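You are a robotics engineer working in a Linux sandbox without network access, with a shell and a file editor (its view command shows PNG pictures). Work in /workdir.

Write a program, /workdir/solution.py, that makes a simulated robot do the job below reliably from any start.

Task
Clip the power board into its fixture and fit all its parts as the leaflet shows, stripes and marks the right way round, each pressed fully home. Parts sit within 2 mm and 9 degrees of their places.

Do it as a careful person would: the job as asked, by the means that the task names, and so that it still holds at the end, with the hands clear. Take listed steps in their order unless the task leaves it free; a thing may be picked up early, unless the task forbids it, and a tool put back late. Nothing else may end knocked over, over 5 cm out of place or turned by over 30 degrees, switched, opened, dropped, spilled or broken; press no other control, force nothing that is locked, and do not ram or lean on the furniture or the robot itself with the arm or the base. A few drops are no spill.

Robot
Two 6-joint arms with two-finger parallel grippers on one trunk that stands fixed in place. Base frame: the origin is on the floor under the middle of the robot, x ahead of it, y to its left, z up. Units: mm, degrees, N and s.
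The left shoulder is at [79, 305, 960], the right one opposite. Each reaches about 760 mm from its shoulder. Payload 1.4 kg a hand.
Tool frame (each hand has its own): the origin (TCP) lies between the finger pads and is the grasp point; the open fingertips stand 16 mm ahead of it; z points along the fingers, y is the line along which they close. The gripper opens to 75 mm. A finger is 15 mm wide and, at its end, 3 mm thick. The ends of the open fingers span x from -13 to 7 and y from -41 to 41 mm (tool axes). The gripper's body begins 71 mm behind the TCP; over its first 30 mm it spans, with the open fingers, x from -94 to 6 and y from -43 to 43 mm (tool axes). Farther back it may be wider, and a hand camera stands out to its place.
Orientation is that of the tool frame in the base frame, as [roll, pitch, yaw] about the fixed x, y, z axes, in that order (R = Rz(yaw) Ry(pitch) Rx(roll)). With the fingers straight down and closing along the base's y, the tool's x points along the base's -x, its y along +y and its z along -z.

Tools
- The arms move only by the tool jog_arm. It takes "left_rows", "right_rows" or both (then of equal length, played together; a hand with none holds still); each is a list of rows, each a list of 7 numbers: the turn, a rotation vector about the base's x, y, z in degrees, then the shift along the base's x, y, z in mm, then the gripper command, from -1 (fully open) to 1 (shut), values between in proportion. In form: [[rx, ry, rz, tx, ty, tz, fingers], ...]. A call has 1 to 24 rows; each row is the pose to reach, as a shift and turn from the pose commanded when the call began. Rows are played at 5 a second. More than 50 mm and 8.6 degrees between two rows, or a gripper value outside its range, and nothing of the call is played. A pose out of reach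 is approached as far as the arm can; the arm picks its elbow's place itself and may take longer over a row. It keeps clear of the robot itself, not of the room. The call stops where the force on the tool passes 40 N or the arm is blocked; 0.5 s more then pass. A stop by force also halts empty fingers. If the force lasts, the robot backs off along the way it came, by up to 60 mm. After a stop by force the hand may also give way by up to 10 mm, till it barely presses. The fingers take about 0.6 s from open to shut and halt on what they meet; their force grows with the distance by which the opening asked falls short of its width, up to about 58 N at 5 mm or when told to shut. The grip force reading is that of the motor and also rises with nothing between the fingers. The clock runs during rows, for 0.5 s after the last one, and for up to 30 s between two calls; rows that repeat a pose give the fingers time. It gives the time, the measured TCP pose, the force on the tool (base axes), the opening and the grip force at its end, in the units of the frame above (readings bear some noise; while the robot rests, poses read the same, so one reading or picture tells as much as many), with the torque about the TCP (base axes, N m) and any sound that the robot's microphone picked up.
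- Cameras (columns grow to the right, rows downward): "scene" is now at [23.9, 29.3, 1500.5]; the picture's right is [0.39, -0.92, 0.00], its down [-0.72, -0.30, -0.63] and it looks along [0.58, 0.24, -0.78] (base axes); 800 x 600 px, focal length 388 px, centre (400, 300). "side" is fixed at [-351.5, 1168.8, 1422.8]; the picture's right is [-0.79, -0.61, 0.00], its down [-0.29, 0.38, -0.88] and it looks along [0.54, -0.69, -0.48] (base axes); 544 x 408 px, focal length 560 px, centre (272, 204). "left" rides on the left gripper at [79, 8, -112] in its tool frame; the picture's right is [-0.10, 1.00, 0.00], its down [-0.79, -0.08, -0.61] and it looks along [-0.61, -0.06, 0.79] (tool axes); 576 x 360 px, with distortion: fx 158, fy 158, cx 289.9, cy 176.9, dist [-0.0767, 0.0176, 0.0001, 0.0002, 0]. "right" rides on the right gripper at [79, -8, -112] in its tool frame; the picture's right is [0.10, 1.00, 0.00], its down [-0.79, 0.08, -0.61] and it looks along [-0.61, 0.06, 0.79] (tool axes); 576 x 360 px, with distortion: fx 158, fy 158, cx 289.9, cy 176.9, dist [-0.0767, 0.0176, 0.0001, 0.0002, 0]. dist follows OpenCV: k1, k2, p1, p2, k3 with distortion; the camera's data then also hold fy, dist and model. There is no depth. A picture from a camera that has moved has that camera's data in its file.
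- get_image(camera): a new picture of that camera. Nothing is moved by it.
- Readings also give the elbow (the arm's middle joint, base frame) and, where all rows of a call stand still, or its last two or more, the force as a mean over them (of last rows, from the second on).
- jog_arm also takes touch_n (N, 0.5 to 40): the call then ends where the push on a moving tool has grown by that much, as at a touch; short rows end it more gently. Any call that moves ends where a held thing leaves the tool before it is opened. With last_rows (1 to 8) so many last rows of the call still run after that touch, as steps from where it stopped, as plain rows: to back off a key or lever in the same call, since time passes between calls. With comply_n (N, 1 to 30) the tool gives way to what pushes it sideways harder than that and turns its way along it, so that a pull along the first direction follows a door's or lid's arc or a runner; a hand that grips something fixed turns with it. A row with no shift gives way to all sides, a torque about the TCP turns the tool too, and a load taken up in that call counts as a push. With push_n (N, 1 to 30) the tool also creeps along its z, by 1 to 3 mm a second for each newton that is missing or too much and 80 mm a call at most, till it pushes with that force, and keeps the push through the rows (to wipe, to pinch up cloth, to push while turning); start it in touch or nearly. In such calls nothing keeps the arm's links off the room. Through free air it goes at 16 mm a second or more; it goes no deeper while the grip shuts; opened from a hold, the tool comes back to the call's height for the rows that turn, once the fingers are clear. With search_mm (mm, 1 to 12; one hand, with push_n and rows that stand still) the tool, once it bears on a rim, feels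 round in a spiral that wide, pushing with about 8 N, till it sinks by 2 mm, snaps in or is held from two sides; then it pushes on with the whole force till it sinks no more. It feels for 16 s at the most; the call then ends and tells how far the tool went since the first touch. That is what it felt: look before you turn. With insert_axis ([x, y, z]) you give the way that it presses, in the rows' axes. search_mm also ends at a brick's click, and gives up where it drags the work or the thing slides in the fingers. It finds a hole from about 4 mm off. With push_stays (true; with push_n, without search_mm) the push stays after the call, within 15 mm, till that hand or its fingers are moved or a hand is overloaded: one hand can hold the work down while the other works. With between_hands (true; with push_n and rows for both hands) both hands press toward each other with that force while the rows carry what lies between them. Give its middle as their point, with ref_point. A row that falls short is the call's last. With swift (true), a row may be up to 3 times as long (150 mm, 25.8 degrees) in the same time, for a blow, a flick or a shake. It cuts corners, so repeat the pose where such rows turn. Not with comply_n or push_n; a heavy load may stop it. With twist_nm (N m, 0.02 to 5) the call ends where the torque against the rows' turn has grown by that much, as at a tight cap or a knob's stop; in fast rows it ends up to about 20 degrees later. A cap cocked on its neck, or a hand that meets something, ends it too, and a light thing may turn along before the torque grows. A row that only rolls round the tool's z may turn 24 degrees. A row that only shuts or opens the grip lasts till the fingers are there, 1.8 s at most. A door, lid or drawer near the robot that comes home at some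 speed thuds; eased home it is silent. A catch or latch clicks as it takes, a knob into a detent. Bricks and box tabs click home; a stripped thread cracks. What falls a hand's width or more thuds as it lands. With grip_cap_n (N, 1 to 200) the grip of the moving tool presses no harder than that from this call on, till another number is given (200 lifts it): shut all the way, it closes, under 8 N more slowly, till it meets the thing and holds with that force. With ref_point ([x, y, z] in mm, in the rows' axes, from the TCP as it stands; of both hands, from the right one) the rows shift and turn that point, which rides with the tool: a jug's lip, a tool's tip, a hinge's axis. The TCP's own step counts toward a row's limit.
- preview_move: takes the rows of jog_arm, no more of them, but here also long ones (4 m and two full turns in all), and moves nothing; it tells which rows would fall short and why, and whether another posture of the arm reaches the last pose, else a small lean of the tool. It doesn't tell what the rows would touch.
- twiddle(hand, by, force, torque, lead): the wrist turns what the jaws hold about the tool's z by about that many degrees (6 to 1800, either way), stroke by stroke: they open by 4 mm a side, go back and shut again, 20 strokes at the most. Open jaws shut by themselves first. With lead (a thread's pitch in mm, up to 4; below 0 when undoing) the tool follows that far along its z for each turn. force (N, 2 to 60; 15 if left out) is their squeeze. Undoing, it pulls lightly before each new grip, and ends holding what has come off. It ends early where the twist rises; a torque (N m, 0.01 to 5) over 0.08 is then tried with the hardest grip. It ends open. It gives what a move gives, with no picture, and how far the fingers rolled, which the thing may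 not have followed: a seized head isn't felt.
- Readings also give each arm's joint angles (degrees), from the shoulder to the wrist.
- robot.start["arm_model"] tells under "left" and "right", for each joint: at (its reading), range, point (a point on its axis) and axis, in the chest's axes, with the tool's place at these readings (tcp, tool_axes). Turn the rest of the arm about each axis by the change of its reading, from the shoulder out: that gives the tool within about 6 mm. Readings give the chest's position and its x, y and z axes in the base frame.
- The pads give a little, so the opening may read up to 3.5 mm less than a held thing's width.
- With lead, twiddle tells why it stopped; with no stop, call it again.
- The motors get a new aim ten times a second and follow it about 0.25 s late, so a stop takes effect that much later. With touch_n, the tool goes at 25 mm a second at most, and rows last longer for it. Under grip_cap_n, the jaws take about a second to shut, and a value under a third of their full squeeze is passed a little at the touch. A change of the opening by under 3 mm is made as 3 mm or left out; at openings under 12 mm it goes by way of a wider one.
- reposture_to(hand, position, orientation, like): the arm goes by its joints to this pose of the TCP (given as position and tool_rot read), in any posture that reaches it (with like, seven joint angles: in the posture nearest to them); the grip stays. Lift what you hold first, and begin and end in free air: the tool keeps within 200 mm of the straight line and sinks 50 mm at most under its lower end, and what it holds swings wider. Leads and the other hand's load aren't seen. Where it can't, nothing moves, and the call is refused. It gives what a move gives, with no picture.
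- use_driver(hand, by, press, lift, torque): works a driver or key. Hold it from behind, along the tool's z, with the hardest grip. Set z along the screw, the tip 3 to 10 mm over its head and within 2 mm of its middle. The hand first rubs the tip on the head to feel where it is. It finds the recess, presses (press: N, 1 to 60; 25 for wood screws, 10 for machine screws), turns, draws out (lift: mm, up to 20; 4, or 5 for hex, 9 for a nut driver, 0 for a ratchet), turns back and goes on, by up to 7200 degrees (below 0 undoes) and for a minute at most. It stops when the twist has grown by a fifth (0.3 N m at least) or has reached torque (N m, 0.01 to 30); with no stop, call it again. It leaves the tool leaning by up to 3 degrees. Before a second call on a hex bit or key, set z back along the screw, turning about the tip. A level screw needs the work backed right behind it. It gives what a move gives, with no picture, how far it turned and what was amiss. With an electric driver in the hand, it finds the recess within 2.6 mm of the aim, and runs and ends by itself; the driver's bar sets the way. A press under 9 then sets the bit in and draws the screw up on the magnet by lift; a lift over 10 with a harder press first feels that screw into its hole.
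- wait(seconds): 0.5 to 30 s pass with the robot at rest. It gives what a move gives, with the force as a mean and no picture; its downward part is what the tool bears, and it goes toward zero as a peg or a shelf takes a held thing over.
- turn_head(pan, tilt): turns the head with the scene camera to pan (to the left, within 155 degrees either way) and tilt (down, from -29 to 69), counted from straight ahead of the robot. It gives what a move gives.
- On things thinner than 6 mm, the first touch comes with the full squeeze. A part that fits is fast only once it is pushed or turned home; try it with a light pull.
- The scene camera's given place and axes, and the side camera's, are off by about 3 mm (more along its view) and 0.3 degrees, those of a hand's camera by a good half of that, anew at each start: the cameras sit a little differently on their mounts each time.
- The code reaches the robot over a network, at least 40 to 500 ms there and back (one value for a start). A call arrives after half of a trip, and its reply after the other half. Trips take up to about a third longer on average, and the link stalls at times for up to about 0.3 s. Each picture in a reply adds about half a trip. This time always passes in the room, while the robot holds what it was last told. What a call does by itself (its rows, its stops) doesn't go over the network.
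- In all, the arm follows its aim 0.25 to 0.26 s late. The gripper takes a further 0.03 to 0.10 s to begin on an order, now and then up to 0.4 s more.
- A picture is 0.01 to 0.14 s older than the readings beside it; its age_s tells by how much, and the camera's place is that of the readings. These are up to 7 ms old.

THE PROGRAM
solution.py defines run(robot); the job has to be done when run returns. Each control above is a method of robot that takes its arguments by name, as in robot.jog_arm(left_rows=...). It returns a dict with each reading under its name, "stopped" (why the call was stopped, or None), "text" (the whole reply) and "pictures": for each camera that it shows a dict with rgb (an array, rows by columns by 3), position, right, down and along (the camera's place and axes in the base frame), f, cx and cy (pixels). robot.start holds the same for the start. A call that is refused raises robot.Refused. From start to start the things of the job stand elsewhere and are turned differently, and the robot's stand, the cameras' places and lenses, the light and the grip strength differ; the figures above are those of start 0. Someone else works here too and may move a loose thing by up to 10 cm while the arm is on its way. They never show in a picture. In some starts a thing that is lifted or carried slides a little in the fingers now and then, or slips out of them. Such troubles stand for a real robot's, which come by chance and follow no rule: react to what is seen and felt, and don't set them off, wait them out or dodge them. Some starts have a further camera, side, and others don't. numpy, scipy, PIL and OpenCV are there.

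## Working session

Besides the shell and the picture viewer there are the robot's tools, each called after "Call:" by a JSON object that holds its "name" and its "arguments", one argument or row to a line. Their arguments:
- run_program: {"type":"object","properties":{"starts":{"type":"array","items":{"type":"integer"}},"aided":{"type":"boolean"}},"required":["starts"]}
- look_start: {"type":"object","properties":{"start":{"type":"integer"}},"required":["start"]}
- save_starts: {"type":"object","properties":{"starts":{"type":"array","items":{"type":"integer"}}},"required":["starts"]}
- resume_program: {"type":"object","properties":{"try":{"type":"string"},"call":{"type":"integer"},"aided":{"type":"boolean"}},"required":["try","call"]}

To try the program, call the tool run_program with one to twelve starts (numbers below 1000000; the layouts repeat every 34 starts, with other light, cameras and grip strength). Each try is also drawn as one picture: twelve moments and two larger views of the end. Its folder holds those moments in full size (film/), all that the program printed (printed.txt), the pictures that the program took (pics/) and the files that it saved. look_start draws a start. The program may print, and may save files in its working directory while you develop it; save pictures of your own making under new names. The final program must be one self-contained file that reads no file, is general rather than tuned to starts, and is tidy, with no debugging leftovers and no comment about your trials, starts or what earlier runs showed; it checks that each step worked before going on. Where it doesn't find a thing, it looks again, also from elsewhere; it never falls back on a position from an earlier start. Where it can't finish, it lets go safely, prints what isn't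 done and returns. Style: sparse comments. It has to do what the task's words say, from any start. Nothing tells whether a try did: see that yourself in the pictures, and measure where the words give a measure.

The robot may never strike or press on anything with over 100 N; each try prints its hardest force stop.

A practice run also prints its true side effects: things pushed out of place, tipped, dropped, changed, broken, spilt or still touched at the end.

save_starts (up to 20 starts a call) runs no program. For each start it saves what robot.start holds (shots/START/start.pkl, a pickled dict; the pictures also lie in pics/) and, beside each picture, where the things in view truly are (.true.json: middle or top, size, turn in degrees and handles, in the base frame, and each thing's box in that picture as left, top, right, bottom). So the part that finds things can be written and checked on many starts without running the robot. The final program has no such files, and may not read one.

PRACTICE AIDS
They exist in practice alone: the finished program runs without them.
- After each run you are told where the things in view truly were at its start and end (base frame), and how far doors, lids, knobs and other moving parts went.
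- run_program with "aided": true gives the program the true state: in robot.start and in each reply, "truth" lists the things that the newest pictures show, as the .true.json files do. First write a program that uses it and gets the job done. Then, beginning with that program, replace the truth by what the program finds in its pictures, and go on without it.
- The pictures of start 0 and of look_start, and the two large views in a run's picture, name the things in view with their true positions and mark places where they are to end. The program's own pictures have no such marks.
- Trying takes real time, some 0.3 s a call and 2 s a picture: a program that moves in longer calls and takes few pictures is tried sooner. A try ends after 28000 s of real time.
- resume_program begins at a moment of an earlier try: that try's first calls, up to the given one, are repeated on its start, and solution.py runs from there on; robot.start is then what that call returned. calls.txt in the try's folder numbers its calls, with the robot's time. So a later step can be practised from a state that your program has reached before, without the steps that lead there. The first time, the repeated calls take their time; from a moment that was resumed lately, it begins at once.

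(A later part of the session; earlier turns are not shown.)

```bash
cd /workdir && cat src/c_vision.py
```

```text
# ---------------------------------------------------------------- seeing: draw a model, compare it with a picture

def blur(img, sigma):
    return cv2.GaussianBlur(img, (0, 0), sigma).reshape(img.shape)


def grow(mask, n):
    return cv2.dilate(mask.astype(np.uint8), cv2.getStructuringElement(cv2.MORPH_ELLIPSE, (2 * n + 1,) * 2)) > 0


def fill_in(img, known, sigma=1.5):
    """Spreads the known pixels of a picture over the rest."""
    w = known.astype(np.float32)[..., None]
    total, weight = 1e-6 * (img * w).sum((0, 1)) / max(w.sum(), 1), 1e-6
    for s, share in ((sigma, 1.0), (3 * sigma, 0.003)):
        total, weight = total + share * blur(img * w, s), weight + share * blur(w, s)
    return np.where(w > 0, img, total / weight).astype(np.float32)


class Lens:
    def __init__(self, data):
        self.f, self.centre = data["f"], np.array([data["cx"], data["cy"]]) - 0.5
        self.dist = list(data.get("dist", [0.0] * 5))
        self.height, self.width = data["rgb"].shape[:2]
        self.softness = 1.0
        grid = np.stack(np.meshgrid(np.arange(-1, self.width + 1), np.arange(-1, self.height + 1)), -1).astype(float)
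        xy = (grid - self.centre) / self.f
        for _ in range(25 if any(self.dist) else 0):
            xy += 0.7 * (grid - self.pixels(xy)) / self.f
        self.slopes = xy.astype(np.float32)

    def pixels(self, xy):
        k1, k2, p1, p2 = self.dist[:4]
        x, y = xy[..., 0], xy[..., 1]
        r2 = x * x + y * y
        scale = 1 + r2 * (k1 + k2 * r2) + 2 * (p1 * y + p2 * x)
        return np.stack([x * scale + p2 * r2, y * scale + p1 * r2], -1) * self.f + self.centre

    def project(self, P):
        return self.pixels(np.clip(P[..., :2] / np.maximum(P[..., 2:], 1.0), -4, 4))

    def rays(self, box, fine=1):
        u0, v0, u1, v1 = box
        xy = self.slopes[v0:v1 + 2, u0:u1 + 2]
        if fine > 1:
            xy = cv2.resize(xy, None, fx=fine, fy=fine, interpolation=cv2.INTER_LINEAR)
        xy = xy[fine:-fine, fine:-fine]
        return np.dstack([xy, np.ones(xy.shape[:2], np.float32)])

    def window(self, T, solid, pad):
        """The pixels that a solid may cover, with its frame T given in the camera's."""
        P = apply(T, solid.corners)
        if P[:, 2].max() < 5:
            return 0, 0, 0, 0
        if solid.half.max() > 15:
            P = (P[:, None, None] + (P[None, :, None] - P[:, None, None]) * np.linspace(0, 0.5, 5)[:, None]).reshape(-1, 3)
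        uv = self.project(P)
        size = (self.width, self.height)
        lo, hi = np.clip(np.floor(uv.min(0)) - pad, 0, size), np.clip(np.ceil(uv.max(0)) + pad + 1, 0, size)
        return int(lo[0]), int(lo[1]), int(hi[0]), int(hi[1])


@dataclass
class Picture:
    lens: Lens
    rgb: np.ndarray
    camera: np.ndarray
    others: list = field(default_factory=list)

    def project(self, P):
        return self.lens.project(apply(inv(self.camera), P))

    def ray(self, u, v):
        at = np.full((1, 1, 2), (u + 1, v + 1), np.float32)
        return self.camera[:3, :3] @ [*cv2.remap(self.lens.slopes, at, None, cv2.INTER_LINEAR, borderMode=cv2.BORDER_REPLICATE)[0, 0], 1]

    def on_level(self, u, v, z):
        d = self.ray(u, v)
        return self.camera[:3, 3] + d * (z - self.camera[2, 3]) / d[2]


def cast(lens, model, T, box, fine=1):
    """Depth, paint and normal for each ray in a window; T is the model's frame in the camera's."""
    eye = inv(T)[:3, 3].astype(np.float32)
    rays = lens.rays(box, fine) @ T[:3, :3].astype(np.float32)
    D = np.ascontiguousarray(np.moveaxis(rays, 2, 0))
    D[np.abs(D) < 1e-6] = 1e-6
    depth = np.full(D.shape[1:], np.inf, np.float32)
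    which = np.zeros(D.shape[1:], np.int16)
    for k, solid in enumerate(model.solids):
        u0, v0, u1, v1 = lens.window(T, solid, 1) if depth.size > 6000 else box
        cut = np.s_[max(v0 - box[1], 0) * fine:max(v1 - box[1], 0) * fine, max(u0 - box[0], 0) * fine:max(u1 - box[0], 0) * fine]
        d, o, half = D[(slice(None),) + cut], (eye - solid.centre).astype(np.float32), solid.half.astype(np.float32)
        enter, leave = np.float32(1), depth[cut]
        for plane in solid.planes.astype(np.float32):
            toward = np.tensordot(plane[:3], d, 1)
            t = -(plane[:3] @ eye + plane[3]) / toward
            enter, leave = np.where(toward < 0, np.maximum(enter, t), enter), np.where(toward > 0, np.minimum(leave, t), leave)
        for a in range(3) if solid.axis is None else (solid.axis,):
            mid, reach = -o[a] / d[a], half[a] / np.abs(d[a])
            enter, leave = np.maximum(enter, mid - reach), np.minimum(leave, mid + reach)
        if solid.axis is not None:
            a, b = (solid.axis + 1) % 3, (solid.axis + 2) % 3
            dd = d[a] * d[a] + d[b] * d[b]
            mid = -(o[a] * d[a] + o[b] * d[b]) / dd
            reach = np.sqrt(np.maximum(half[a] ** 2 * dd - (o[a] * d[b] - o[b] * d[a]) ** 2, 0)) / dd
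            enter, leave = np.maximum(enter, mid - reach), np.minimum(leave, mid + reach)
        hit = enter < leave
        depth[cut][hit], which[cut][hit] = enter[hit], k
    return depth, which, rays, eye


class Drawing:
    """A model as a camera would see it, split into layers of one paint and one direction each."""

    def __init__(self, lens, model, T, box, fine=2):
        depth, which, rays, eye = cast(lens, model, T, box, fine)
        h, w = depth.shape[0] // fine, depth.shape[1] // fine
        v, u = np.nonzero(np.isfinite(depth))
        k, t = which[v, u], depth[v, u]
        P = eye + rays[v, u] * t[:, None]
        centres, halves, axes, paints = (np.array([getattr(s, n) for s in model.solids], float)[k]
                                         for n in ("centre", "half", "axis", "paint"))
        rel = P - centres
        face = np.argmax(np.abs(rel) - halves, 1)
        N = np.eye(3)[face] * np.sign(rel)
        along = np.arange(3) == axes[:, None]
        curved = along.any(1) & (((np.abs(rel) - halves) * along).sum(1) < -0.01)
        N[curved] = (rel / halves * ~along)[curved]
        for n, solid in enumerate(model.solids):
            if len(solid.planes):
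                N[k == n] = solid.planes[np.argmax(P[k == n] @ solid.planes[:, :3].T + solid.planes[:, 3], 1), :3]
        paints = paints.astype(int)
        if model.marks:
            model.marks(P, N, paints)
        cell = (v // fine) * w + u // fine
        cells, groups, shares = np.repeat(cell, 3), (6 * paints[:, None] + 2 * np.arange(3) + (N < 0)).ravel(), (N * N).ravel()
        used = shares > 1e-3
        cells, groups, shares = cells[used], groups[used], shares[used]
        if model.ink is not None:
            top = (paints == PAINT["resist"]) & (N[:, 2] > 0.9)
            col, row = (P[top, 0] + 100) / INK_STEP, (65 - P[top, 1]) / INK_STEP
            ink = model.ink[np.clip(row.astype(int), 0, model.ink.shape[0] - 1), np.clip(col.astype(int), 0, model.ink.shape[1] - 1)]
            cells, groups, shares = np.r_[cells, cell[top]], np.r_[groups, np.full(len(ink), 6 * PAINT["ink"] + 4)], np.r_[shares, ink]
        present = np.bincount(groups, minlength=1) > 0
        self.groups = np.flatnonzero(present)
        n = max(len(self.groups), 1)
        layers = np.bincount(cells * n + (np.cumsum(present) - 1)[groups], shares, h * w * n) / fine ** 2
        self.layers = layers.reshape(h, w, n).astype(np.float32)
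        count = np.bincount(cell, minlength=h * w).reshape(h, w)
        self.cover = (count / fine ** 2).astype(np.float32)
        self.depth = (np.bincount(cell, t, h * w).reshape(h, w) / np.maximum(count, 1)).astype(np.float32)

    def colours(self, up):
        """Expected colour of each layer, lit from above; up is that direction in the model's frame."""
        facing = up[self.groups % 6 // 2] * (1 - 2 * (self.groups % 2))
        return COLOURS[self.groups // 6] * (0.68 + 0.32 * facing)[:, None].astype(np.float32)


def nearest(picture, box):
    """Depth of the other things in a window."""
    u0, v0, u1, v1 = box
    depth = np.full((v1 - v0, u1 - u0), np.inf, np.float32)
    for model, T in picture.others:
        T = inv(picture.camera) @ T
        a0, b0, a1, b1 = picture.lens.window(T, model.box, 1)
        a0, b0, a1, b1 = max(a0, u0), max(b0, v0), min(a1, u1), min(b1, v1)
        if a0 < a1 and b0 < b1:
            cut = np.s_[b0 - v0:b1 - v0, a0 - u0:a1 - u0]
            depth[cut] = np.minimum(depth[cut], cast(picture.lens, model, T, (a0, b0, a1, b1))[0])
    return depth


def band(img, weight, scale, wide):
    """What is left of a picture between a fine and a wide blur, from the pixels that count."""
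    def mean(s):
        return blur(img * weight, s) / (blur(weight, s) + 1e-4)
    return (mean(scale) if scale > 0.3 else img) - mean(wide)


def slope(img, axis):
    return cv2.Sobel(img, -1, 1 - axis, axis, ksize=1, scale=0.5).reshape(img.shape)


class Comparison:
    """A drawing laid over a picture, with its colours adapted to the light."""

    def __init__(self, picture, model, T, scale, fine=2):
        self.lens, self.T = picture.lens, inv(picture.camera) @ T
        self.box = u0, v0, u1, v1 = self.lens.window(self.T, model.box, int(6 + 4 * scale))
        self.count = 0
        if u1 - u0 < 8 or v1 - v0 < 8:
            return
        drawing = Drawing(self.lens, model, self.T, self.box, fine)
        inside = drawing.cover > 0
        if inside.sum() < 10:
            return
        self.seen = seen = picture.rgb[v0:v1, u0:u1].astype(np.float32)
        depth = fill_in(drawing.depth[..., None], inside)[..., 0]
        free = ~grow(nearest(picture, self.box) < np.where(inside, depth, np.inf), 1 + int(scale > 1))
        soft = self.lens.softness
        ground = fill_in(seen, free & ~grow(inside, int(round(1 + soft + 1.5 * scale))), 1.5 + scale)
        layers, cover = blur(drawing.layers, soft), blur(drawing.cover, soft)[..., None]
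        behind = ground * (1 - cover)
        region = free & (cover[..., 0] > 0.02)
        self.visible = (free & inside).sum() / inside.sum()
        if region.sum() < 10:
            return
        A, b, usual = layers[region], (seen - behind)[region], drawing.colours(T[2, :3])
        guess = A @ usual
        usual *= np.clip((guess * b).sum() / (guess * guess).sum(), 0.5, 1.7)
        tie = (25 / LEEWAY[drawing.groups // 6]) ** 2 + (0.02 + 0.7 * scale ** 2) * (A * A).sum(0)
        self.tints = np.linalg.solve(A.T @ A + np.diag(tie), A.T @ b + tie[:, None] * usual).astype(np.float32)
        self.drawn = behind + layers @ self.tints
        self.expected = behind + layers @ usual
        self.free, self.region, self.ground, self.groups = free, region, ground, drawing.groups

        weight, wide = free.astype(np.float32)[..., None], 2.2 + 2 * scale
        self.target, source = band(seen, weight, scale, wide), band(self.drawn, weight, scale, wide)
        own = layers @ self.tints
        gx, gy = (band(slope(own, k) - ground * slope(cover, k), weight, scale, wide) for k in (0, 1))
        strength = (gx * gx + gy * gy).sum(2)
        use = grow(inside, int(2 + scale)) & ~grow(~free, 1)
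        use[:2], use[-2:], use[:, :2], use[:, -2:] = False, False, False, False
        self.use = use
        if scale > 1.5:
            use = use & (np.add(*np.indices(use.shape)) % 2 == 0) & (np.arange(u1 - u0) % int(scale) == 0)
        if use.sum() > 3000:
            use = use & (strength > np.partition(strength[use], -3000)[-3000])
        v, u = np.nonzero(use)
        self.count = len(u)
        self.points = apply(inv(self.T), self.lens.rays(self.box)[v, u] * depth[v, u, None])
        self.source, self.slope = source[v, u], np.stack([gx[v, u], gy[v, u]], -1)
        self.whole = source

    def sample(self, T):
        uv = (self.lens.project(apply(T, self.points)) - self.box[:2]).astype(np.float32)
        return cv2.remap(self.target, uv[None, :, 0], uv[None, :, 1], cv2.INTER_CUBIC, borderMode=cv2.BORDER_REPLICATE)[0]

    def refine(self, prior, information, rounds=5):
        """Moves the model to fit; prior is its expected frame in the camera's."""
        T = self.T
        base = self.lens.project(apply(T, self.points))
        steps = np.r_[[0.05] * 3, [0.001] * 3]
        flow = np.stack([self.lens.project(apply(T @ twist(d), self.points)) - base for d in np.diag(steps)], -1) / steps
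        J = np.einsum("ncu,nup->ncp", self.slope, flow)
        contrast = (self.slope ** 2).sum((1, 2))
        level = 0.5 * np.percentile(contrast, 80) + 4
        for _ in range(rounds):
            r = self.sample(T) - self.source
            miss = (r * r).sum(1)
            w = 1 / (contrast + level) / (1 + miss / (2.5 * np.median(miss) + 0.3 * contrast + 10))
            w *= min(1.0, 600 / len(w)) ** 0.5 / 0.6
            Jw = (J * w[:, None, None]).reshape(-1, 6)
            H = Jw.T @ J.reshape(-1, 6)
            step = -np.linalg.solve(H + information, Jw.T @ r.ravel() + information @ untwist(inv(prior) @ T))
            T = T @ twist(step)
        seen = self.sample(T)
        self.match = (seen * self.source).sum() / math.sqrt((seen * seen).sum() * (self.source ** 2).sum() + 1e-6)
        seen, source = squash(seen[None]), squash(self.source[None])
        self.gain = (2 * seen * source - source * source).sum()
        return T, H


@dataclass
class Estimate:
    T: np.ndarray
    cov: np.ndarray
    match: float = 0.0
    last: Comparison = None


def fit(picture, model, T, cov, scales=(1.5, 0.7, 0, 0), start=None):
    """The pose of a model that best explains a picture, given a pose T that is known with covariance cov."""
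    information, prior = np.linalg.inv(cov), inv(picture.camera) @ T
    result = Estimate(T if start is None else start, cov)
    for scale in scales:
        comparison = Comparison(picture, model, result.T, scale, 1 if scale > 1 else 2)
        if comparison.count < 12:
            return Estimate(T, cov)
        found, H = comparison.refine(prior, information)
        result = Estimate(picture.camera @ found, np.linalg.inv(H + information), comparison.match, comparison)
    return result


def squash(img):
    return img / np.sqrt((img * img).sum(2, keepdims=True) + 150)


class Search:
    """Tries many poses of a thing around one place in a picture."""

    def __init__(self, picture, place, size, reach):
        self.picture, self.lens = picture, picture.lens
        centre = apply(inv(picture.camera), place)
        self.box = u0, v0, u1, v1 = self.lens.window(pose(None, centre), Solid("black", *[size + reach] * 2, size / 3), 6)
        self.usable = min(u1 - u0, v1 - v0) > 16
        if not self.usable:
            return
        per_mm = self.lens.f / centre[2]
        self.scale = np.clip(0.05 * size * per_mm, 0.4, 4)
        self.reach = int(reach * per_mm) + 1
        seen = picture.rgb[v0:v1, u0:u1].astype(np.float32)
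        free = ~grow(nearest(picture, self.box) < centre[2] + size / 2, 1)
        self.ground = np.median(seen[free] if free.any() else seen.reshape(-1, 3), 0)
        free = free.astype(np.float32)[..., None]
        self.wide = 2.2 + 2 * self.scale
        pad = ((self.reach + 200,) * 2,) * 2
        self.target = np.pad(squash(band(seen, free, self.scale, self.wide)) * free, pad + ((0, 0),))
        self.free = np.pad(free[..., 0], pad)

    def score(self, model, T):
        """How much of the picture the model explains near T, and the pose shifted along the level to where it does."""
        C = inv(self.picture.camera) @ T
        box = u0, v0, u1, v1 = self.lens.window(C, model.box, int(self.wide))
        a, b = u0 - self.box[0] + 200, v0 - self.box[1] + 200
        cut = np.s_[b:b + v1 - v0 + 2 * self.reach, a:a + u1 - u0 + 2 * self.reach]
        if min(u1 - u0, v1 - v0) < 6 or min(a, b) < 0 or self.free[cut].shape != (v1 - v0 + 2 * self.reach, u1 - u0 + 2 * self.reach):
            return -1e9, T
        drawing = Drawing(self.lens, model, C, box, 1)
        if not len(drawing.groups):
            return -1e9, T
        drawn = drawing.layers @ drawing.colours(T[2, :3]) - drawing.cover[..., None] * self.ground
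        template = squash(blur(drawn, math.hypot(self.scale, self.lens.softness)) - blur(drawn, self.wide)).astype(np.float32)
        template *= grow(drawing.cover > 0, 2)[..., None]
        gain = 2 * cv2.matchTemplate(self.target[cut], template, cv2.TM_CCORR)
        gain -= 0.8 * cv2.matchTemplate(self.free[cut], (template * template).sum(2), cv2.TM_CCORR)
        _, best, _, (du, dv) = cv2.minMaxLoc(gain)
        middle = apply(T, model.middle)
        uv = self.picture.project(middle) + (du - self.reach, dv - self.reach)
        return best, shifted(T, self.picture.on_level(*uv, middle[2]) - middle)

    def best(self, model, poses, keep):
        """The best poses that differ from each other."""
        found = []
        for gain, T in sorted((self.score(model, T) for T in poses) if self.usable else [], key=lambda g: -g[0]):
            if gain > 0 and len(found) < keep and all(angle(T, other) > 35 for _, other in found):
                found.append((gain, T))
        return found


def lying(model, place, level):
    """Poses of a thing at rest on a level."""
    return [pose(rz(yaw), [*place[:2], level]) @ rest for rest in model.rests for yaw in rad(np.arange(0, 360, 20))]
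```

```bash
cd /workdir && cat src/d_robot.py src/e_grasps.py
```

```text
# ---------------------------------------------------------------- the robot and what it knows

class Trouble(Exception):
    """A step did not go as it should."""


class Belief:
    """The joint uncertainty of the arms' errors and the things' poses."""

    def __init__(self):
        self.cov, self.spans = np.zeros((0, 0)), {}

    def reset(self, owner, cov):
        if owner not in self.spans:
            self.spans[owner] = slice(len(self.cov), len(self.cov) + len(cov))
            self.cov = np.pad(self.cov, (0, len(cov)))
        span = self.spans[owner]
        self.cov[span], self.cov[:, span] = 0, 0
        self.cov[span, span] = cov

    def blur(self, owner, cov, first=0, keep=1.0):
        span = slice(self.spans[owner].start + first, self.spans[owner].start + first + len(cov))
        self.cov[span] *= keep
        self.cov[:, span] *= keep
        self.cov[span, span] += cov

    def effect(self, owner, J, first=0):
        H, start = np.zeros((6, len(self.cov))), self.spans[owner].start + first
        H[:, start:start + J.shape[1]] = J
        return H

    def update(self, H, before, after, change):
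        K = self.cov @ H.T @ np.linalg.inv(before)
        self.cov -= K @ (before - after) @ K.T
        self.cov = (self.cov + self.cov.T) / 2
        for owner, span in self.spans.items():
            owner.correct(K[span] @ change)


class Thing:
    """Something to be moved; its pose T is given in the tool frame while an arm holds it."""

    def __init__(self, belief, name, kind, T, cov):
        self.belief, self.name, self.kind, self.model = belief, name, kind, kind.model
        self.put(T, cov)

    def put(self, T, cov, holder=None):
        self.T, self.holder = T, holder
        self.belief.reset(self, cov)

    def correct(self, change):
        self.T = self.T @ twist(change)

    @property
    def world(self):
        return self.holder.tool @ self.T if self.holder else self.T

    @property
    def middle(self):
        return apply(self.world, self.model.middle)

    def effect(self):
        H = self.belief.effect(self, np.eye(6))
        return H + adjoint(inv(self.T)) @ self.holder.effect() if self.holder else H


MIDDLE = pose(None, (450, 0, 760))
WOBBLE = spread(0.8, 0.25, pose(None, (-20, 0, -60)))


class Arm:
    """One arm. Its errors are those of its stand, its joints' zeros, the posture at hand and its camera's seat."""

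    def __init__(self, rig, hand):
        self.rig, self.hand, self.belief = rig, hand, rig.belief
        self.errors, self.droop, self.lag = np.zeros(24), rad([0, -0.1, -0.12, 0, 0, 0]), np.zeros(6)
        self.order, self.q, self.opening, self.lens = None, None, 75.0, None
        self.belief.reset(self, block_diag(spread(15, 1), np.diag(rad([2.0] * 6) ** 2), WOBBLE, spread(2.5, 0.25)))

    def read(self, reply, anew):
        self.reading = pose(Rotation.from_euler("xyz", reply[self.hand + "_tool_rot"], degrees=True).as_matrix(),
                            reply[self.hand + "_position"])
        self.force, self.gap = np.array(reply[self.hand + "_force"]), reply[self.hand + "_finger_gap"]
        q = inverse(self.hand, self.reading)
        if self.q is not None:
            moved = np.abs(q - self.q)
            keep = math.exp(-deg(moved.sum()) / 90)
            self.errors[12:18] *= keep
            self.belief.blur(self, (1 - keep ** 2) * WOBBLE, 12, keep)
            pull = np.tanh((inverse(self.hand, self.order) - self.droop - q) / (0.4 * FRICTION))
            self.lag = np.where(moved > rad(0.6), pull, np.clip(self.lag + (q - self.q) / BACKLASH, -1, 1))
        if anew:
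            self.order = self.reading
        self.q, self.bent = q, sag(self.hand, q) - BACKLASH * self.lag

    def correct(self, change):
        self.errors += change

    @property
    def stand(self):
        return MIDDLE @ twist(self.errors[:6]) @ inv(MIDDLE)

    def poses(self, q):
        """Where the tool truly is at these readings."""
        return self.stand @ forward(self.hand, q + self.errors[6:12] + self.bent) @ twist(self.errors[12:18])

    def joints(self, T):
        """The readings at which the tool is truly at these poses."""
        q = inverse(self.hand, inv(self.stand) @ T @ inv(twist(self.errors[12:18]))) - self.errors[6:12]
        return q - (sag(self.hand, q) if q.ndim == 1 else self.bent)

    @property
    def tool(self):
        return self.poses(self.q)

    @property
    def seat(self):
        return mount(self.hand) @ twist(self.errors[18:])

    def effect(self):
        """How the errors move the tool, in its own frame."""
        frames = links(self.hand, self.q + self.errors[6:12])
        ways, points = axes(self.hand, frames)
        back = inv(frames[-1])
        by_joints = adjoint(back) @ np.vstack([np.cross(points, ways).T, ways.T])
        return self.belief.effect(self, np.hstack([adjoint(back @ MIDDLE), by_joints, np.eye(6)]))

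    def play(self, orders, **options):
        """Runs through poses of the robot's own reckoning; tells whether nothing stopped it."""
        for k in range(0, len(orders), 24):
            part = orders[k:k + 24]
            rows = [[*deg(rotvec(T[:3, :3] @ self.order[:3, :3].T)).tolist(), *(T[:3, 3] - self.order[:3, 3]).tolist(),
                     float(np.clip(1 - self.opening / 37.5, -1, 1))] for T in part]
            reply = self.rig.robot.jog_arm(**{self.hand + "_rows": rows}, **options)
            self.order = part[-1]
            self.rig.take(reply, self, bool(reply["stopped"]) or "out of reach" in reply["text"] or "push_n" in options)
            if reply["stopped"]:
                return False
        return True

    def follow(self, path, **options):
        """Runs through joint angles, leading each joint by its friction."""
        most, last, orders = FRICTION + BACKLASH, self.q - BACKLASH * self.lag, []
        lead = np.clip(inverse(self.hand, self.order) - last - self.droop, -most, most)
        for q in path:
            share = np.minimum(np.abs(q - last) / rad(0.08), 1)
            lead, last = lead + share * (most * np.sign(q - last) - lead), q
            orders.append(forward(self.hand, np.clip(q + lead + self.droop, *LIMITS.T)))
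        return self.play(fill(self.order, orders), **options)

    def glide(self, *goals, step=15, **options):
        """Moves the tool along straight lines."""
        return self.follow([self.joints(T) for T in fill(self.tool, goals, step, step / 3)], **options)

    def reset(self):
        """Makes the robot's order known again, in free air."""
        turn = Rotation.from_matrix(self.reading[:3, :3]).as_euler("xyz", degrees=True)
        self.order = self.reading
        self.rig.take(self.rig.robot.reposture_to(hand=self.hand, position=self.order[:3, 3].tolist(), orientation=turn.tolist(),
                                                  like=self.rig.reply[self.hand + "_joint angles"]))

    def grip(self, opening, **options):
        self.opening = opening
        self.play([self.order], **options)


def fill(start, goals, step=49, turn=8.4):
    """Poses along straight lines through the goals, in steps of limited size."""
    poses = []
    for goal in goals:
        d, v = goal[:3, 3] - start[:3, 3], Rotation.from_matrix(goal[:3, :3] @ start[:3, :3].T).as_rotvec()
        n = math.ceil(max(norm(d) / step, deg(norm(v)) / turn, 1))
        poses += [pose(rotation(v * k / n) @ start[:3, :3], start[:3, 3] + d * k / n) for k in range(1, n + 1)]
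        start = goal
    return poses


def stride(arm, stops):
    """Joint angles along straight lines in joint space, at about one row each."""
    path, last = [], arm.q
    for stop in stops:
        poses = forward(arm.hand, np.linspace(last, stop, 9))
        n = math.ceil(8 * max(norm(np.diff(poses[:, :3, 3], axis=0), axis=1).max() / 40, angle(poses[1:], poses[:-1]).max() / 7, 0.1))
        path += list(np.linspace(last, stop, n + 1)[1:])
        last = stop


class Rig:
    """The robot's controls and cameras."""

    def __init__(self, robot):
        self.robot, self.belief = robot, Belief()
        self.arms = {hand: Arm(self, hand) for hand in SIDE}
        self.lenses = {name: Lens(robot.start["pictures"][name]) for name in ("scene", *SIDE)}
        for arm in self.arms.values():
            arm.read(robot.start, True)

    def take(self, reply, mover=None, anew=False):
        self.reply = reply
        for arm in self.arms.values():
            arm.read(reply, anew and arm is mover)

    def picture(self, name):
        data = self.robot.get_image(camera=name)["pictures"][name]
        R = Rotation.from_matrix(np.stack([data["right"], data["down"], data["along"]], 1)).as_matrix()
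        return Picture(self.lenses[name], data["rgb"], pose(R, data["position"]))


# ---------------------------------------------------------------- room and grasps

def clearance(poses, balls, obstacles, most=30.0):
    """How far balls that ride on each of some poses stay from the obstacles, up to a most."""
    P = apply(poses, balls[:, :3]).reshape(-1, 3).astype(np.float32)
    radii = np.tile(balls[:, 3], len(poses))
    gaps = np.full(len(P), most)
    for model, T in obstacles:
        Q = apply(inv(T), P)
        close = np.flatnonzero((np.abs(Q - model.box.centre) - model.box.half).max(1) - radii < gaps)
        if len(close):
            gaps[close] = np.minimum(gaps[close], model.distance(Q[close]) - radii[close])
    return gaps.reshape(len(poses), -1).min(1) if len(poses) else gaps


def height(poses, balls):
    return (poses[:, 2, :3] @ balls[:, :3].T - balls[:, 3]).min(1) + poses[:, 2, 3] - TABLE


def rim(model, T):
    """Small balls on the edges of a thing."""
    P = np.concatenate([model.hull[::len(model.hull) // 24 + 1], model.box.corners * 0.5 + model.middle * 0.5])
    if model.box.half.max() > 50:
        P = np.concatenate([P, [(x, y, -0.8) for x in np.linspace(-100, 100, 11) for y in np.linspace(-65, 65, 8)]])
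    return np.c_[apply(T, P), np.zeros(len(P))]


@dataclass
class Grasps:
    """Tool poses in a part's frame, the part's width there, and how weakly each holds."""
    T: np.ndarray
    width: np.ndarray
    weakness: np.ndarray

    def __getitem__(self, which):
        return Grasps(self.T[which], self.width[which], self.weakness[which])

    def __len__(self):
        return len(self.T)

    @staticmethod
    def join(sets):
        return Grasps(*(np.concatenate([getattr(s, name) for s in sets]) for name in ("T", "width", "weakness")))

    def room(self, hand, T, obstacles, spare, most=8.0):
        """Clearance of the gripper, opened by some spare, at a part that lies at T; the table counts as well."""
        gaps, tips = np.zeros(len(self)), np.zeros(len(self))
        for width in np.unique(self.width):
            same = self.width == width
            poses = T @ self.T[same]
            balls = bulk(hand, int(width + spare))
            gaps[same], tips[same] = clearance(poses, balls, obstacles, most), height(poses, balls)
        return gaps, tips


def weakness(kind, pinch, T):
    """From 0 for a full grip to over 1 for one that can't be trusted."""
    face = Solid("black", pinch.x, pinch.y, pinch.z)
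    u, v = (pinch.axis + 1) % 3, (pinch.axis + 2) % 3
    steps = np.linspace(-0.92, 0.92, 12)
    spots = np.tile(face.centre, (144, 1))
    spots[:, [u, v]] += np.array(list(itertools.product(steps, steps))) * face.half[[u, v]]
    x, _, z = np.moveaxis(apply(inv(T), spots), -1, 0)
    touch = (z < 16) & (z > -4) & (x < EDGE) & (x > FINGER[0][1] + 0.9 * (z - 16))
    count = touch.sum(1) + 1e-6
    centre = touch @ spots / count[:, None]
    reach = np.sqrt(np.maximum(touch @ (spots * spots).sum(1) / count - (centre * centre).sum(1), 1e-6))
    narrow = min(face.half[u], face.half[v])
    area = count / 36 * face.half[u] * face.half[v] * max(3.5 / narrow, 1)
    off = norm((centre - kind.model.middle)[:, [k for k in (u, v) if k != 2]], axis=1) * (kind is not BOARD)
    return (2.0 / reach) ** 2 + (35 / area) ** 2 + (off / 9) ** 2


@lru_cache(None)
def grasps(kind):
    """Ways to hold a part; round parts are held across their y axis here."""
    sets = []
    for pinch in kind.pinches:
        face = Solid("black", pinch.x, pinch.y, pinch.z)
        a, u, v = pinch.axis, (pinch.axis + 1) % 3, (pinch.axis + 2) % 3
        spans = [np.linspace(-r, r, int(np.clip(r / 1.4, 3, 5)) * 2 + 1) for r in np.maximum(face.half[[u, v]] - 1, 6)]
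        turn, flip, du, dv = (g.ravel() for g in np.meshgrid(rad(np.arange(0, 360, 10)), (-1, 1), *spans))
        y, z = flip[:, None] * np.eye(3)[a], np.outer(np.cos(turn), np.eye(3)[u]) + np.outer(np.sin(turn), np.eye(3)[v])
        x = np.cross(y, z)
        tip = face.centre + np.outer(du, np.eye(3)[u]) + np.outer(dv, np.eye(3)[v])
        T = pose(np.stack([x, y, z], -1), tip - 16 * z - 0.75 * x)
        found = Grasps(T, np.full(len(T), round(2 * face.half[a])), weakness(kind, pinch, T))
        sets.append(found[(found.weakness < 1.2) & (((tip - face.centre) * z).sum(1) < 9)])
    return Grasps.join(sets)
```

```bash
cd /workdir && cat src/f_cell.py exp.py last.sh; cat solution.py
```

```text
# ---------------------------------------------------------------- the bench: looking and moving about

class View:
    """A picture from a hand's camera, good until something moves."""

    def __init__(self, bench, arm):
        self.bench, self.arm, self.shot = bench, arm, bench.rig.picture(arm.hand)

    def picture(self, thing=None):
        return Picture(self.shot.lens, self.shot.rgb, self.arm.tool @ self.arm.seat, self.bench.in_the_way(thing, self.arm))

    def expect(self, thing, T):
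        """How the errors shift a thing against the camera, and how unsure that makes its place in the picture."""
        arm, belief = self.arm, self.bench.belief
        camera = adjoint(inv(arm.seat)) @ arm.effect() + belief.effect(arm, np.eye(6), 18)
        H = thing.effect() - adjoint(inv(T) @ arm.tool @ arm.seat) @ camera
        middle = thing.model.middle
        sight = apply(inv(T) @ arm.tool @ arm.seat, (0, 0, 0)) - middle
        size = thing.model.box.half.max()
        noise = spread(0.15, 0.08 + 8 / size, pose(None, middle))
        noise[:3, :3] += np.outer(sight, sight) * (0.15 / size) ** 2
        return H, H @ belief.cov @ H.T + noise

    def measure(self, thing, start=None):
        picture, T = self.picture(thing), thing.world
        H, cov = self.expect(thing, T)
        corners, root = thing.model.box.corners, np.linalg.cholesky(cov)
        moves = np.array([picture.project(apply(T @ twist(d), corners)) - picture.project(apply(T, corners)) for d in root.T])
        doubt = np.median(np.sqrt((moves ** 2).sum((0, 2))))
        if doubt > 6 and start is None and thing.model.box.half.max() > 50:
            search = Search(picture, thing.middle, 170, 60)
            start = next((found for _, found in search.best(thing.model, [T @ pose(rz(a)) for a in (-0.1, 0, 0.1)], 1)), T)
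        scales = [s for s in (4, 2.5, 1.5, 0.8) if s < doubt and s < 0.12 * thing.model.box.half.max()] + [0, 0]
        return fit(picture, thing.model, T, cov, scales, start)

    def accept(self, thing, found):
        H, cov = self.expect(thing, thing.world)
        self.bench.belief.update(H, cov, found.cov, untwist(inv(thing.world) @ found.T))

    def observe(self, thing, least=0.5):
        found = self.measure(thing)
        if found.match >= least:
            self.accept(thing, found)
        self.bench.note(self, thing, found)
        return found.match >= least


def parking(hand):
    s = SIDE[hand]
    return inverse(hand, pose(aim(75 * s, 10), (150, 610 * s, 1000)))


class Bench:
    """The arms among the things on the table."""

    def __init__(self, robot):
        self.rig = Rig(robot)
        self.arms, self.belief = self.rig.arms, self.rig.belief
        self.fixture, self.board, self.parts, self.furniture, self.clips = None, None, [], [], {}

    def note(self, view, thing, found):
        pass

    def held(self, arm):
        return next((thing for thing in [self.board] + self.parts if thing and thing.holder is arm), None)

    def loose(self, *skip):
        return [(thing.model, thing.world) for thing in [self.board] + self.parts if thing and thing not in skip]

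    def clip_poses(self):
        return [(CLIP, self.fixture.T @ pose(rz(turn), (*pivot, 0))) for pivot, turn in self.clips.items()]

    def hands(self, *skip):
        return [(gripper(arm.hand, round(arm.gap)), arm.tool) for arm in self.arms.values() if arm not in skip]

    def in_the_way(self, thing, arm):
        """What may hide a thing from an arm's camera."""
        hands = self.hands(arm) + [(gripper(arm.hand, round(arm.gap), False), arm.tool)]
        if thing is self.fixture:
            return hands + self.loose()
        return hands + self.loose(thing, self.board) + (self.clip_poses() if thing is self.board else [])

    def obstacles(self, *skip):
        bolted = [(FIXTURE, self.fixture.T)] + self.clip_poses() if self.fixture else []
        return [(PLINTH, np.eye(4))] + self.furniture + bolted + self.loose(*skip)

    def room(self, arm, poses):
        """Clearance of a hand and its load at some poses."""
        load, balls = self.held(arm), bulk(arm.hand, round(max(arm.gap, arm.opening)))
        if load:
            balls = np.r_[balls, rim(load.model, load.T)]
        obstacles = self.obstacles(load) + self.hands(arm)
        return np.minimum(clearance(poses, balls, obstacles, 40.0), height(poses, balls))

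    def route(self, arm, goal):
        """Rows that lead to some joint angles over everything, slower where there is little room."""
        start, end, best = arm.tool, arm.poses(goal), None
        for rise, fall in ((0, 0), (40, 0), (0, 40), (40, 40), (90, 90), (150, 150)):
            stops = [arm.q] + [arm.joints(shifted(T, h * UP)) for T, h in ((start, rise), (end, fall)) if h] + [goal]
            stops = np.clip(stops, *LIMITS.T)
            path = np.concatenate([stops[:1]] + [np.linspace(a, b, int(deg(np.abs(b - a).max()) / 2) + 5)[1:] for a, b in zip(stops, stops[1:])])
            poses = arm.poses(path)
            room, P = self.room(arm, poses), poses[:, :3, 3]
            need = np.minimum(np.minimum(room[0] + 0.3 * norm(P - P[0], axis=1), room[-1] + 0.3 * norm(P - P[-1], axis=1)) - 2, 25)
            if best is None or (room - need).min() > best[0]:
                best = (room - need).min(), path, poses, room
            if best[0] >= 0:
                break
        _, path, poses, room = best
        pace = np.clip(1.2 * room[1:], 10, 42)
        rows = np.r_[0, np.cumsum(np.maximum(norm(np.diff(poses[:, :3, 3], axis=0), axis=1), 6 * angle(poses[1:], poses[:-1])) / pace + 1e-6)]
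        at = np.linspace(0, rows[-1], math.ceil(rows[-1]) + 1)[1:]
        return np.stack([np.interp(at, rows, q) for q in path.T], 1)

    def travel(self, arm, goal, opening=None):
        """Takes a hand to a pose, or to joint angles."""
        goal = goal if goal.ndim == 1 else arm.joints(goal)
        arm.opening = arm.opening if opening is None else opening
        path = self.route(arm, goal)
        if not arm.follow([*path, goal]):
            raise Trouble(f"the {arm.hand} arm was stopped on its way")
        moved = np.abs(path[-1] - path[max(len(path) - 3, 0)]) > rad(1)
        arm.droop = np.clip(arm.droop + 0.15 * moved * (goal + BACKLASH * arm.lag - arm.q), -0.008, 0.008)

    def park(self, arm):
        if np.abs(arm.q - parking(arm.hand)).max() > 0.1:
            self.travel(arm, parking(arm.hand))

    def viewpoints(self, arm, place, distance, yaws, leans, rolls=(0,), off=12):
        """Reachable tool poses from which the camera sees a place, clear of the fingers or between them."""
        radial = deg(math.atan2(place[1] - 300 * SIDE[arm.hand], place[0] - 60))
        yaw, lean, roll = (g.ravel() for g in np.meshgrid(np.add(yaws, radial), leans, rolls))
        R = aim(yaw, lean, roll)
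        poses = pose(R, place - R @ (mount(arm.hand)[:3, 3] + distance * (ry(rad(-off)) @ UP)))
        poses = poses[slack(arm.joints(poses)) > 6]
        return poses[self.room(arm, poses) > 25] if len(poses) else poses

    def seat_camera(self, arm):
        """Finds how the camera sits, and how sharp it is, from its view of the open fingers."""
        view, cov = View(self, arm), self.belief.cov[self.belief.spans[arm], self.belief.spans[arm]][18:, 18:]
        shot, model = view.shot, fingers(round(arm.gap))
        picture = Picture(shot.lens, shot.rgb, arm.seat, [(Model([Solid("black", (-100, 30), 80, (-90, -38))]), np.eye(4))])
        J = -adjoint(arm.seat)
        cov = J @ cov @ J.T + spread(0.1, 0.03)
        found = fit(picture, model, np.eye(4), cov, (2, 1, 0, 0))
        if found.match > 0.6:
            self.belief.update(self.belief.effect(arm, J, 18), cov, found.cov, untwist(found.T))
            self.focus(Picture(shot.lens, shot.rgb, picture.camera, picture.others), model, found.T)
        return found.match > 0.6

    @staticmethod
    def focus(picture, model, T):
        def match(softness):
            picture.lens.softness = softness
            return fit(picture, model, T, spread(0.2, 0.05), (0,)).match
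        picture.lens.softness = max((0.45, 0.6, 0.75, 0.9, 1.1, 1.35), key=match)

    def calibrate(self, arm):
        """Learns an arm's errors by looking at the fixture from several sides."""
        place = self.fixture.T[:3, 3]
        poses = np.concatenate([self.viewpoints(arm, place, d, range(-75, 76, 25), (-10, 10, 30, 50), (-20, 0, 20)) for d in (240, 330)])
        joints = arm.joints(poses[poses[:, 2, 3] > TABLE + 120])
        picks = [int(np.argmin(norm(joints - joints.mean(0), axis=1)))]
        while len(picks) < min(7, len(joints)):
            picks.append(int(np.argmax(norm(joints[:, None] - joints[picks], axis=2).min(1))))
        seated, seen, first = False, 0, picks[0]
        while picks:
            pick = first if first in picks else min(picks, key=lambda k: np.abs(joints[k] - arm.q).max())
            picks.remove(pick)
            self.travel(arm, joints[pick], 75)
            seated = seated or self.seat_camera(arm)
            seen += View(self, arm).observe(self.fixture, 0.45)
            if seen < 3:
                self.belief.blur(arm, spread(2.0, 0.2))
        if seen < 4:
            raise Trouble(f"the {arm.hand} camera can't make out the fixture")
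import sys; sys.path.insert(0,'/workdir')
from lib import *
import pickle,time
from dev import fixture_from,things
np.set_printoptions(precision=2,suppress=True,linewidth=200)
NAME={'signal header':'header','cartridge fuse':'fuse','ring choke':'choke','board relay':'relay','finned regulator':'regulator'}
def tw(T): return untwist(T)*[1,1,1,57.3,57.3,57.3]
def show(c,size=260,gam=.7):
    ims=[c.seen,np.where(c.free[...,None],c.drawn,0)]
    k=size/max(c.seen.shape[:2]); ims=[(255*(i.clip(0,255)/255)**gam).astype(np.uint8) for i in ims]
    return np.hstack([cv2.resize(i[::-1,::-1,::-1],None,fx=k,fy=k,interpolation=cv2.INTER_CUBIC) for i in ims])
class Dev(Bench):
    n=0
    def log(s,*a):
        with open('log.txt','a') as f: print(f"{s.rig.reply['t']:.0f}",*a,file=f)
    def note(s,view,thing,found):
        s.n+=1
        s.log('see',s.n,view.arm.hand,thing.name,round(found.match,2))
        if found.last: cv2.imwrite(f'fit{s.n:03d}.jpg',show(found.last))
        p=view.picture(thing)
        pickle.dump(dict(name=thing.name,hand=view.arm.hand,rgb=p.rgb,f=p.lens.f,centre=p.lens.centre,dist=p.lens.dist,soft=p.lens.softness,camera=p.camera,T=thing.world,match=found.match,
            tools=[(a.hand,a.gap,a.tool) for a in s.arms.values()],held=thing.holder and thing.holder.hand),open(f'fit{s.n:03d}.pkl','wb'))
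    def truth(s,cam='scene'):
        return things(s.rig.robot.get_image(camera=cam)['truth'])
    def state(s):
        return dict(err={h:(a.errors,a.droop,a.lag,a.order,a.opening) for h,a in s.arms.items()},cov=s.belief.cov,soft={k:l.softness for k,l in s.rig.lenses.items()})
def setup(robot):
    b=Dev(robot)
    for a in b.arms.values(): b.park(a)
    b.rig.take(robot.turn_head(pan=0,tilt=58))
    r=robot.get_image(camera='scene');tr=things(r['truth']);F,n=fixture_from(things(robot.start['truth'])+tr)
    b.fixture=Thing(b.belief,'fixture',Kind(OPEN_FIXTURE,(0,0),()),F,spread(.01,.001))
    b.clips={p:np.sign(p[1])*math.pi/2 for p in PIVOTS}
    return b,tr
def dump(b,name='state.pkl'):
    r=b.rig.robot;b.rig.robot=None
    for t in [b.fixture,b.board]+b.parts:
        if t: t.kind=t.model=None
    for l in b.rig.lenses.values(): l.slopes_=None
    lenses=b.rig.lenses;b.rig.lenses={k:l.softness for k,l in lenses.items()};rep=b.rig.reply;b.rig.reply=None
    pickle.dump(b,open(name,'wb'))
    b.rig.robot=r;b.rig.lenses=lenses;b.rig.reply=rep;rekind(b)
def rekind(b):
    for t in [b.fixture,b.board]+b.parts:
        if t: t.kind=Kind(OPEN_FIXTURE,(0,0),()) if t.name=='fixture' else BOARD if t.name=='board' else KINDS[t.name];t.model=t.kind.model
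def load(robot,name):
    b=pickle.load(open(name,'rb'));soft=b.rig.lenses;b.rig.robot=robot;b.rig.reply=robot.start;b.n=0
    P=pickle.load(open('/workdir/'+name.split('/workdir/')[1].rsplit('/',1)[0]+'/lens.pkl','rb'))
    b.rig.lenses={k:Lens(P[k]) for k in soft}
    for k in soft: b.rig.lenses[k].softness=soft[k]
    pickle.dump(P,open('lens.pkl','wb'))
    rekind(b);return b
def txt(b): return [l for l in b.rig.reply['text'].split('\n') if (l.split(':')[0] not in b.rig.reply or l.startswith('stopped')) and 'joints allow' not in l and 'stops so far' not in l]+[b.rig.reply['stopped']]
def feasible(b,arm,G,T,skip,spare=14,up=30,tip=.8):
    W=T@G.T
    ok=(np.abs(W[:,2,1])<.4)&(W[:,2,2]<-.45);G=G[ok];W=W[ok]
    sl=np.minimum(slack(arm.joints(W)),slack(arm.joints(shifted(W,up*UP))));G=G[sl>3];sl=sl[sl>3]
    if not len(G): return G,sl
    gaps,tips=G.room(arm.hand,T,b.obstacles(*skip),spare)
    ok=(gaps>1.5)&(tips>tip);cost=G.weakness+2/np.maximum(gaps,1)**2+3/sl
    return G[ok],cost[ok]
def slot_pose(b,s): return b.board.T@pose(rz(rad(s.turn)),(*s.place,0))
def spot(b,a,name,c):
    M=KINDS[name].model;c=np.array(c,float)
    V=b.viewpoints(a,c,125,(0,-25,25),(30,40,50),off=3);b.travel(a,V[np.argmin(np.abs(V[:,2,2]+.85)+np.abs(a.joints(V)[:,5]))],75)
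    v=View(b,a);P=v.picture();S=Search(P,c,norm(M.box.half),12);out=[]
    for g,T in S.best(M,lying(M,c,740),4):
        e=fit(P,M,T,spread((4,4,2),(4,4,12),pose(T[:3,:3].T,M.middle)),(1.2,.7,0,0))
        if e.last: out.append((e.last.gain,e))
    out.sort(key=lambda o:-o[0]);b.log(name,[(int(g),round(e.match,2)) for g,e in out]);T=out[0][1].T
    t=Thing(b.belief,name,KINDS[name],T,spread((5,5,.7),(3,3,10),pose(T[:3,:3].T,M.middle)));b.parts.append(t);v.observe(t,.3);b.log(t.middle,tw(t.T))
    return t
def take(b,a,t,g,w):
    b.travel(a,shifted(t.T@g,28*UP),w+16);View(b,a).observe(t,.3)
    a.glide(t.T@g,t.T@g,step=8);b.log('miss',tw(inv(t.T@g)@a.tool))
    a.grip(0);b.log('gap',a.gap)
    T=inv(a.tool)@t.T;y=apply(inv(g),t.model.middle);m=apply(T,t.model.middle)
    T=inv(g).copy();T[[0,2],3]+=(m-y)[[0,2]]
    t.put(T,spread((1.5,.3,1.5),(1,4,1),pose(T[:3,:3].T,t.model.middle)),a)
    a.glide(shifted(a.tool,40*UP),step=12);View(b,a).observe(t,.3);b.log('held',tw(t.T@g))
R=$(ls -d runs/* | tail -1); echo $R; cat $R/log.txt; tail -1 $R/calls.txt; rm -f v/*.png; python mont.py v/a.png 3 1 $(ls $R/fit*.jpg | tail -${1:-6})
import sys; sys.path.insert(0,'/workdir')
from exp import *
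def run(robot):
    b=load(robot,'/workdir/runs/016_start17/state.pkl');a=b.arms['right'];B=b.board
    t=spot(b,a,'relay',(525,-223,753));goal=slot_pose(b,SLOTS[6])
    G,c=feasible(b,a,grasps(t.kind),goal,[t],8);G.weakness=c
    G,c=feasible(b,a,G,t.T,[t]);b.log(len(G),np.sort(c)[:5])
    if not len(G): dump(b);return
    k=np.argmin(c);g=G.T[k];w=G.width[k];b.log(w,tw(g),deg(a.joints(t.T@g)),deg(a.joints(goal@g)))
    take(b,a,t,g,w)
    b.travel(a,shifted(goal,20*UP)@inv(t.T));v=View(b,a);v.observe(B);v.observe(t,.3);b.log('held',tw(t.T@g))
    b.log([x for x in b.truth('right') if x['name'] in('power board','board relay')],tw(t.world),tw(B.T))
    dump(b)
```

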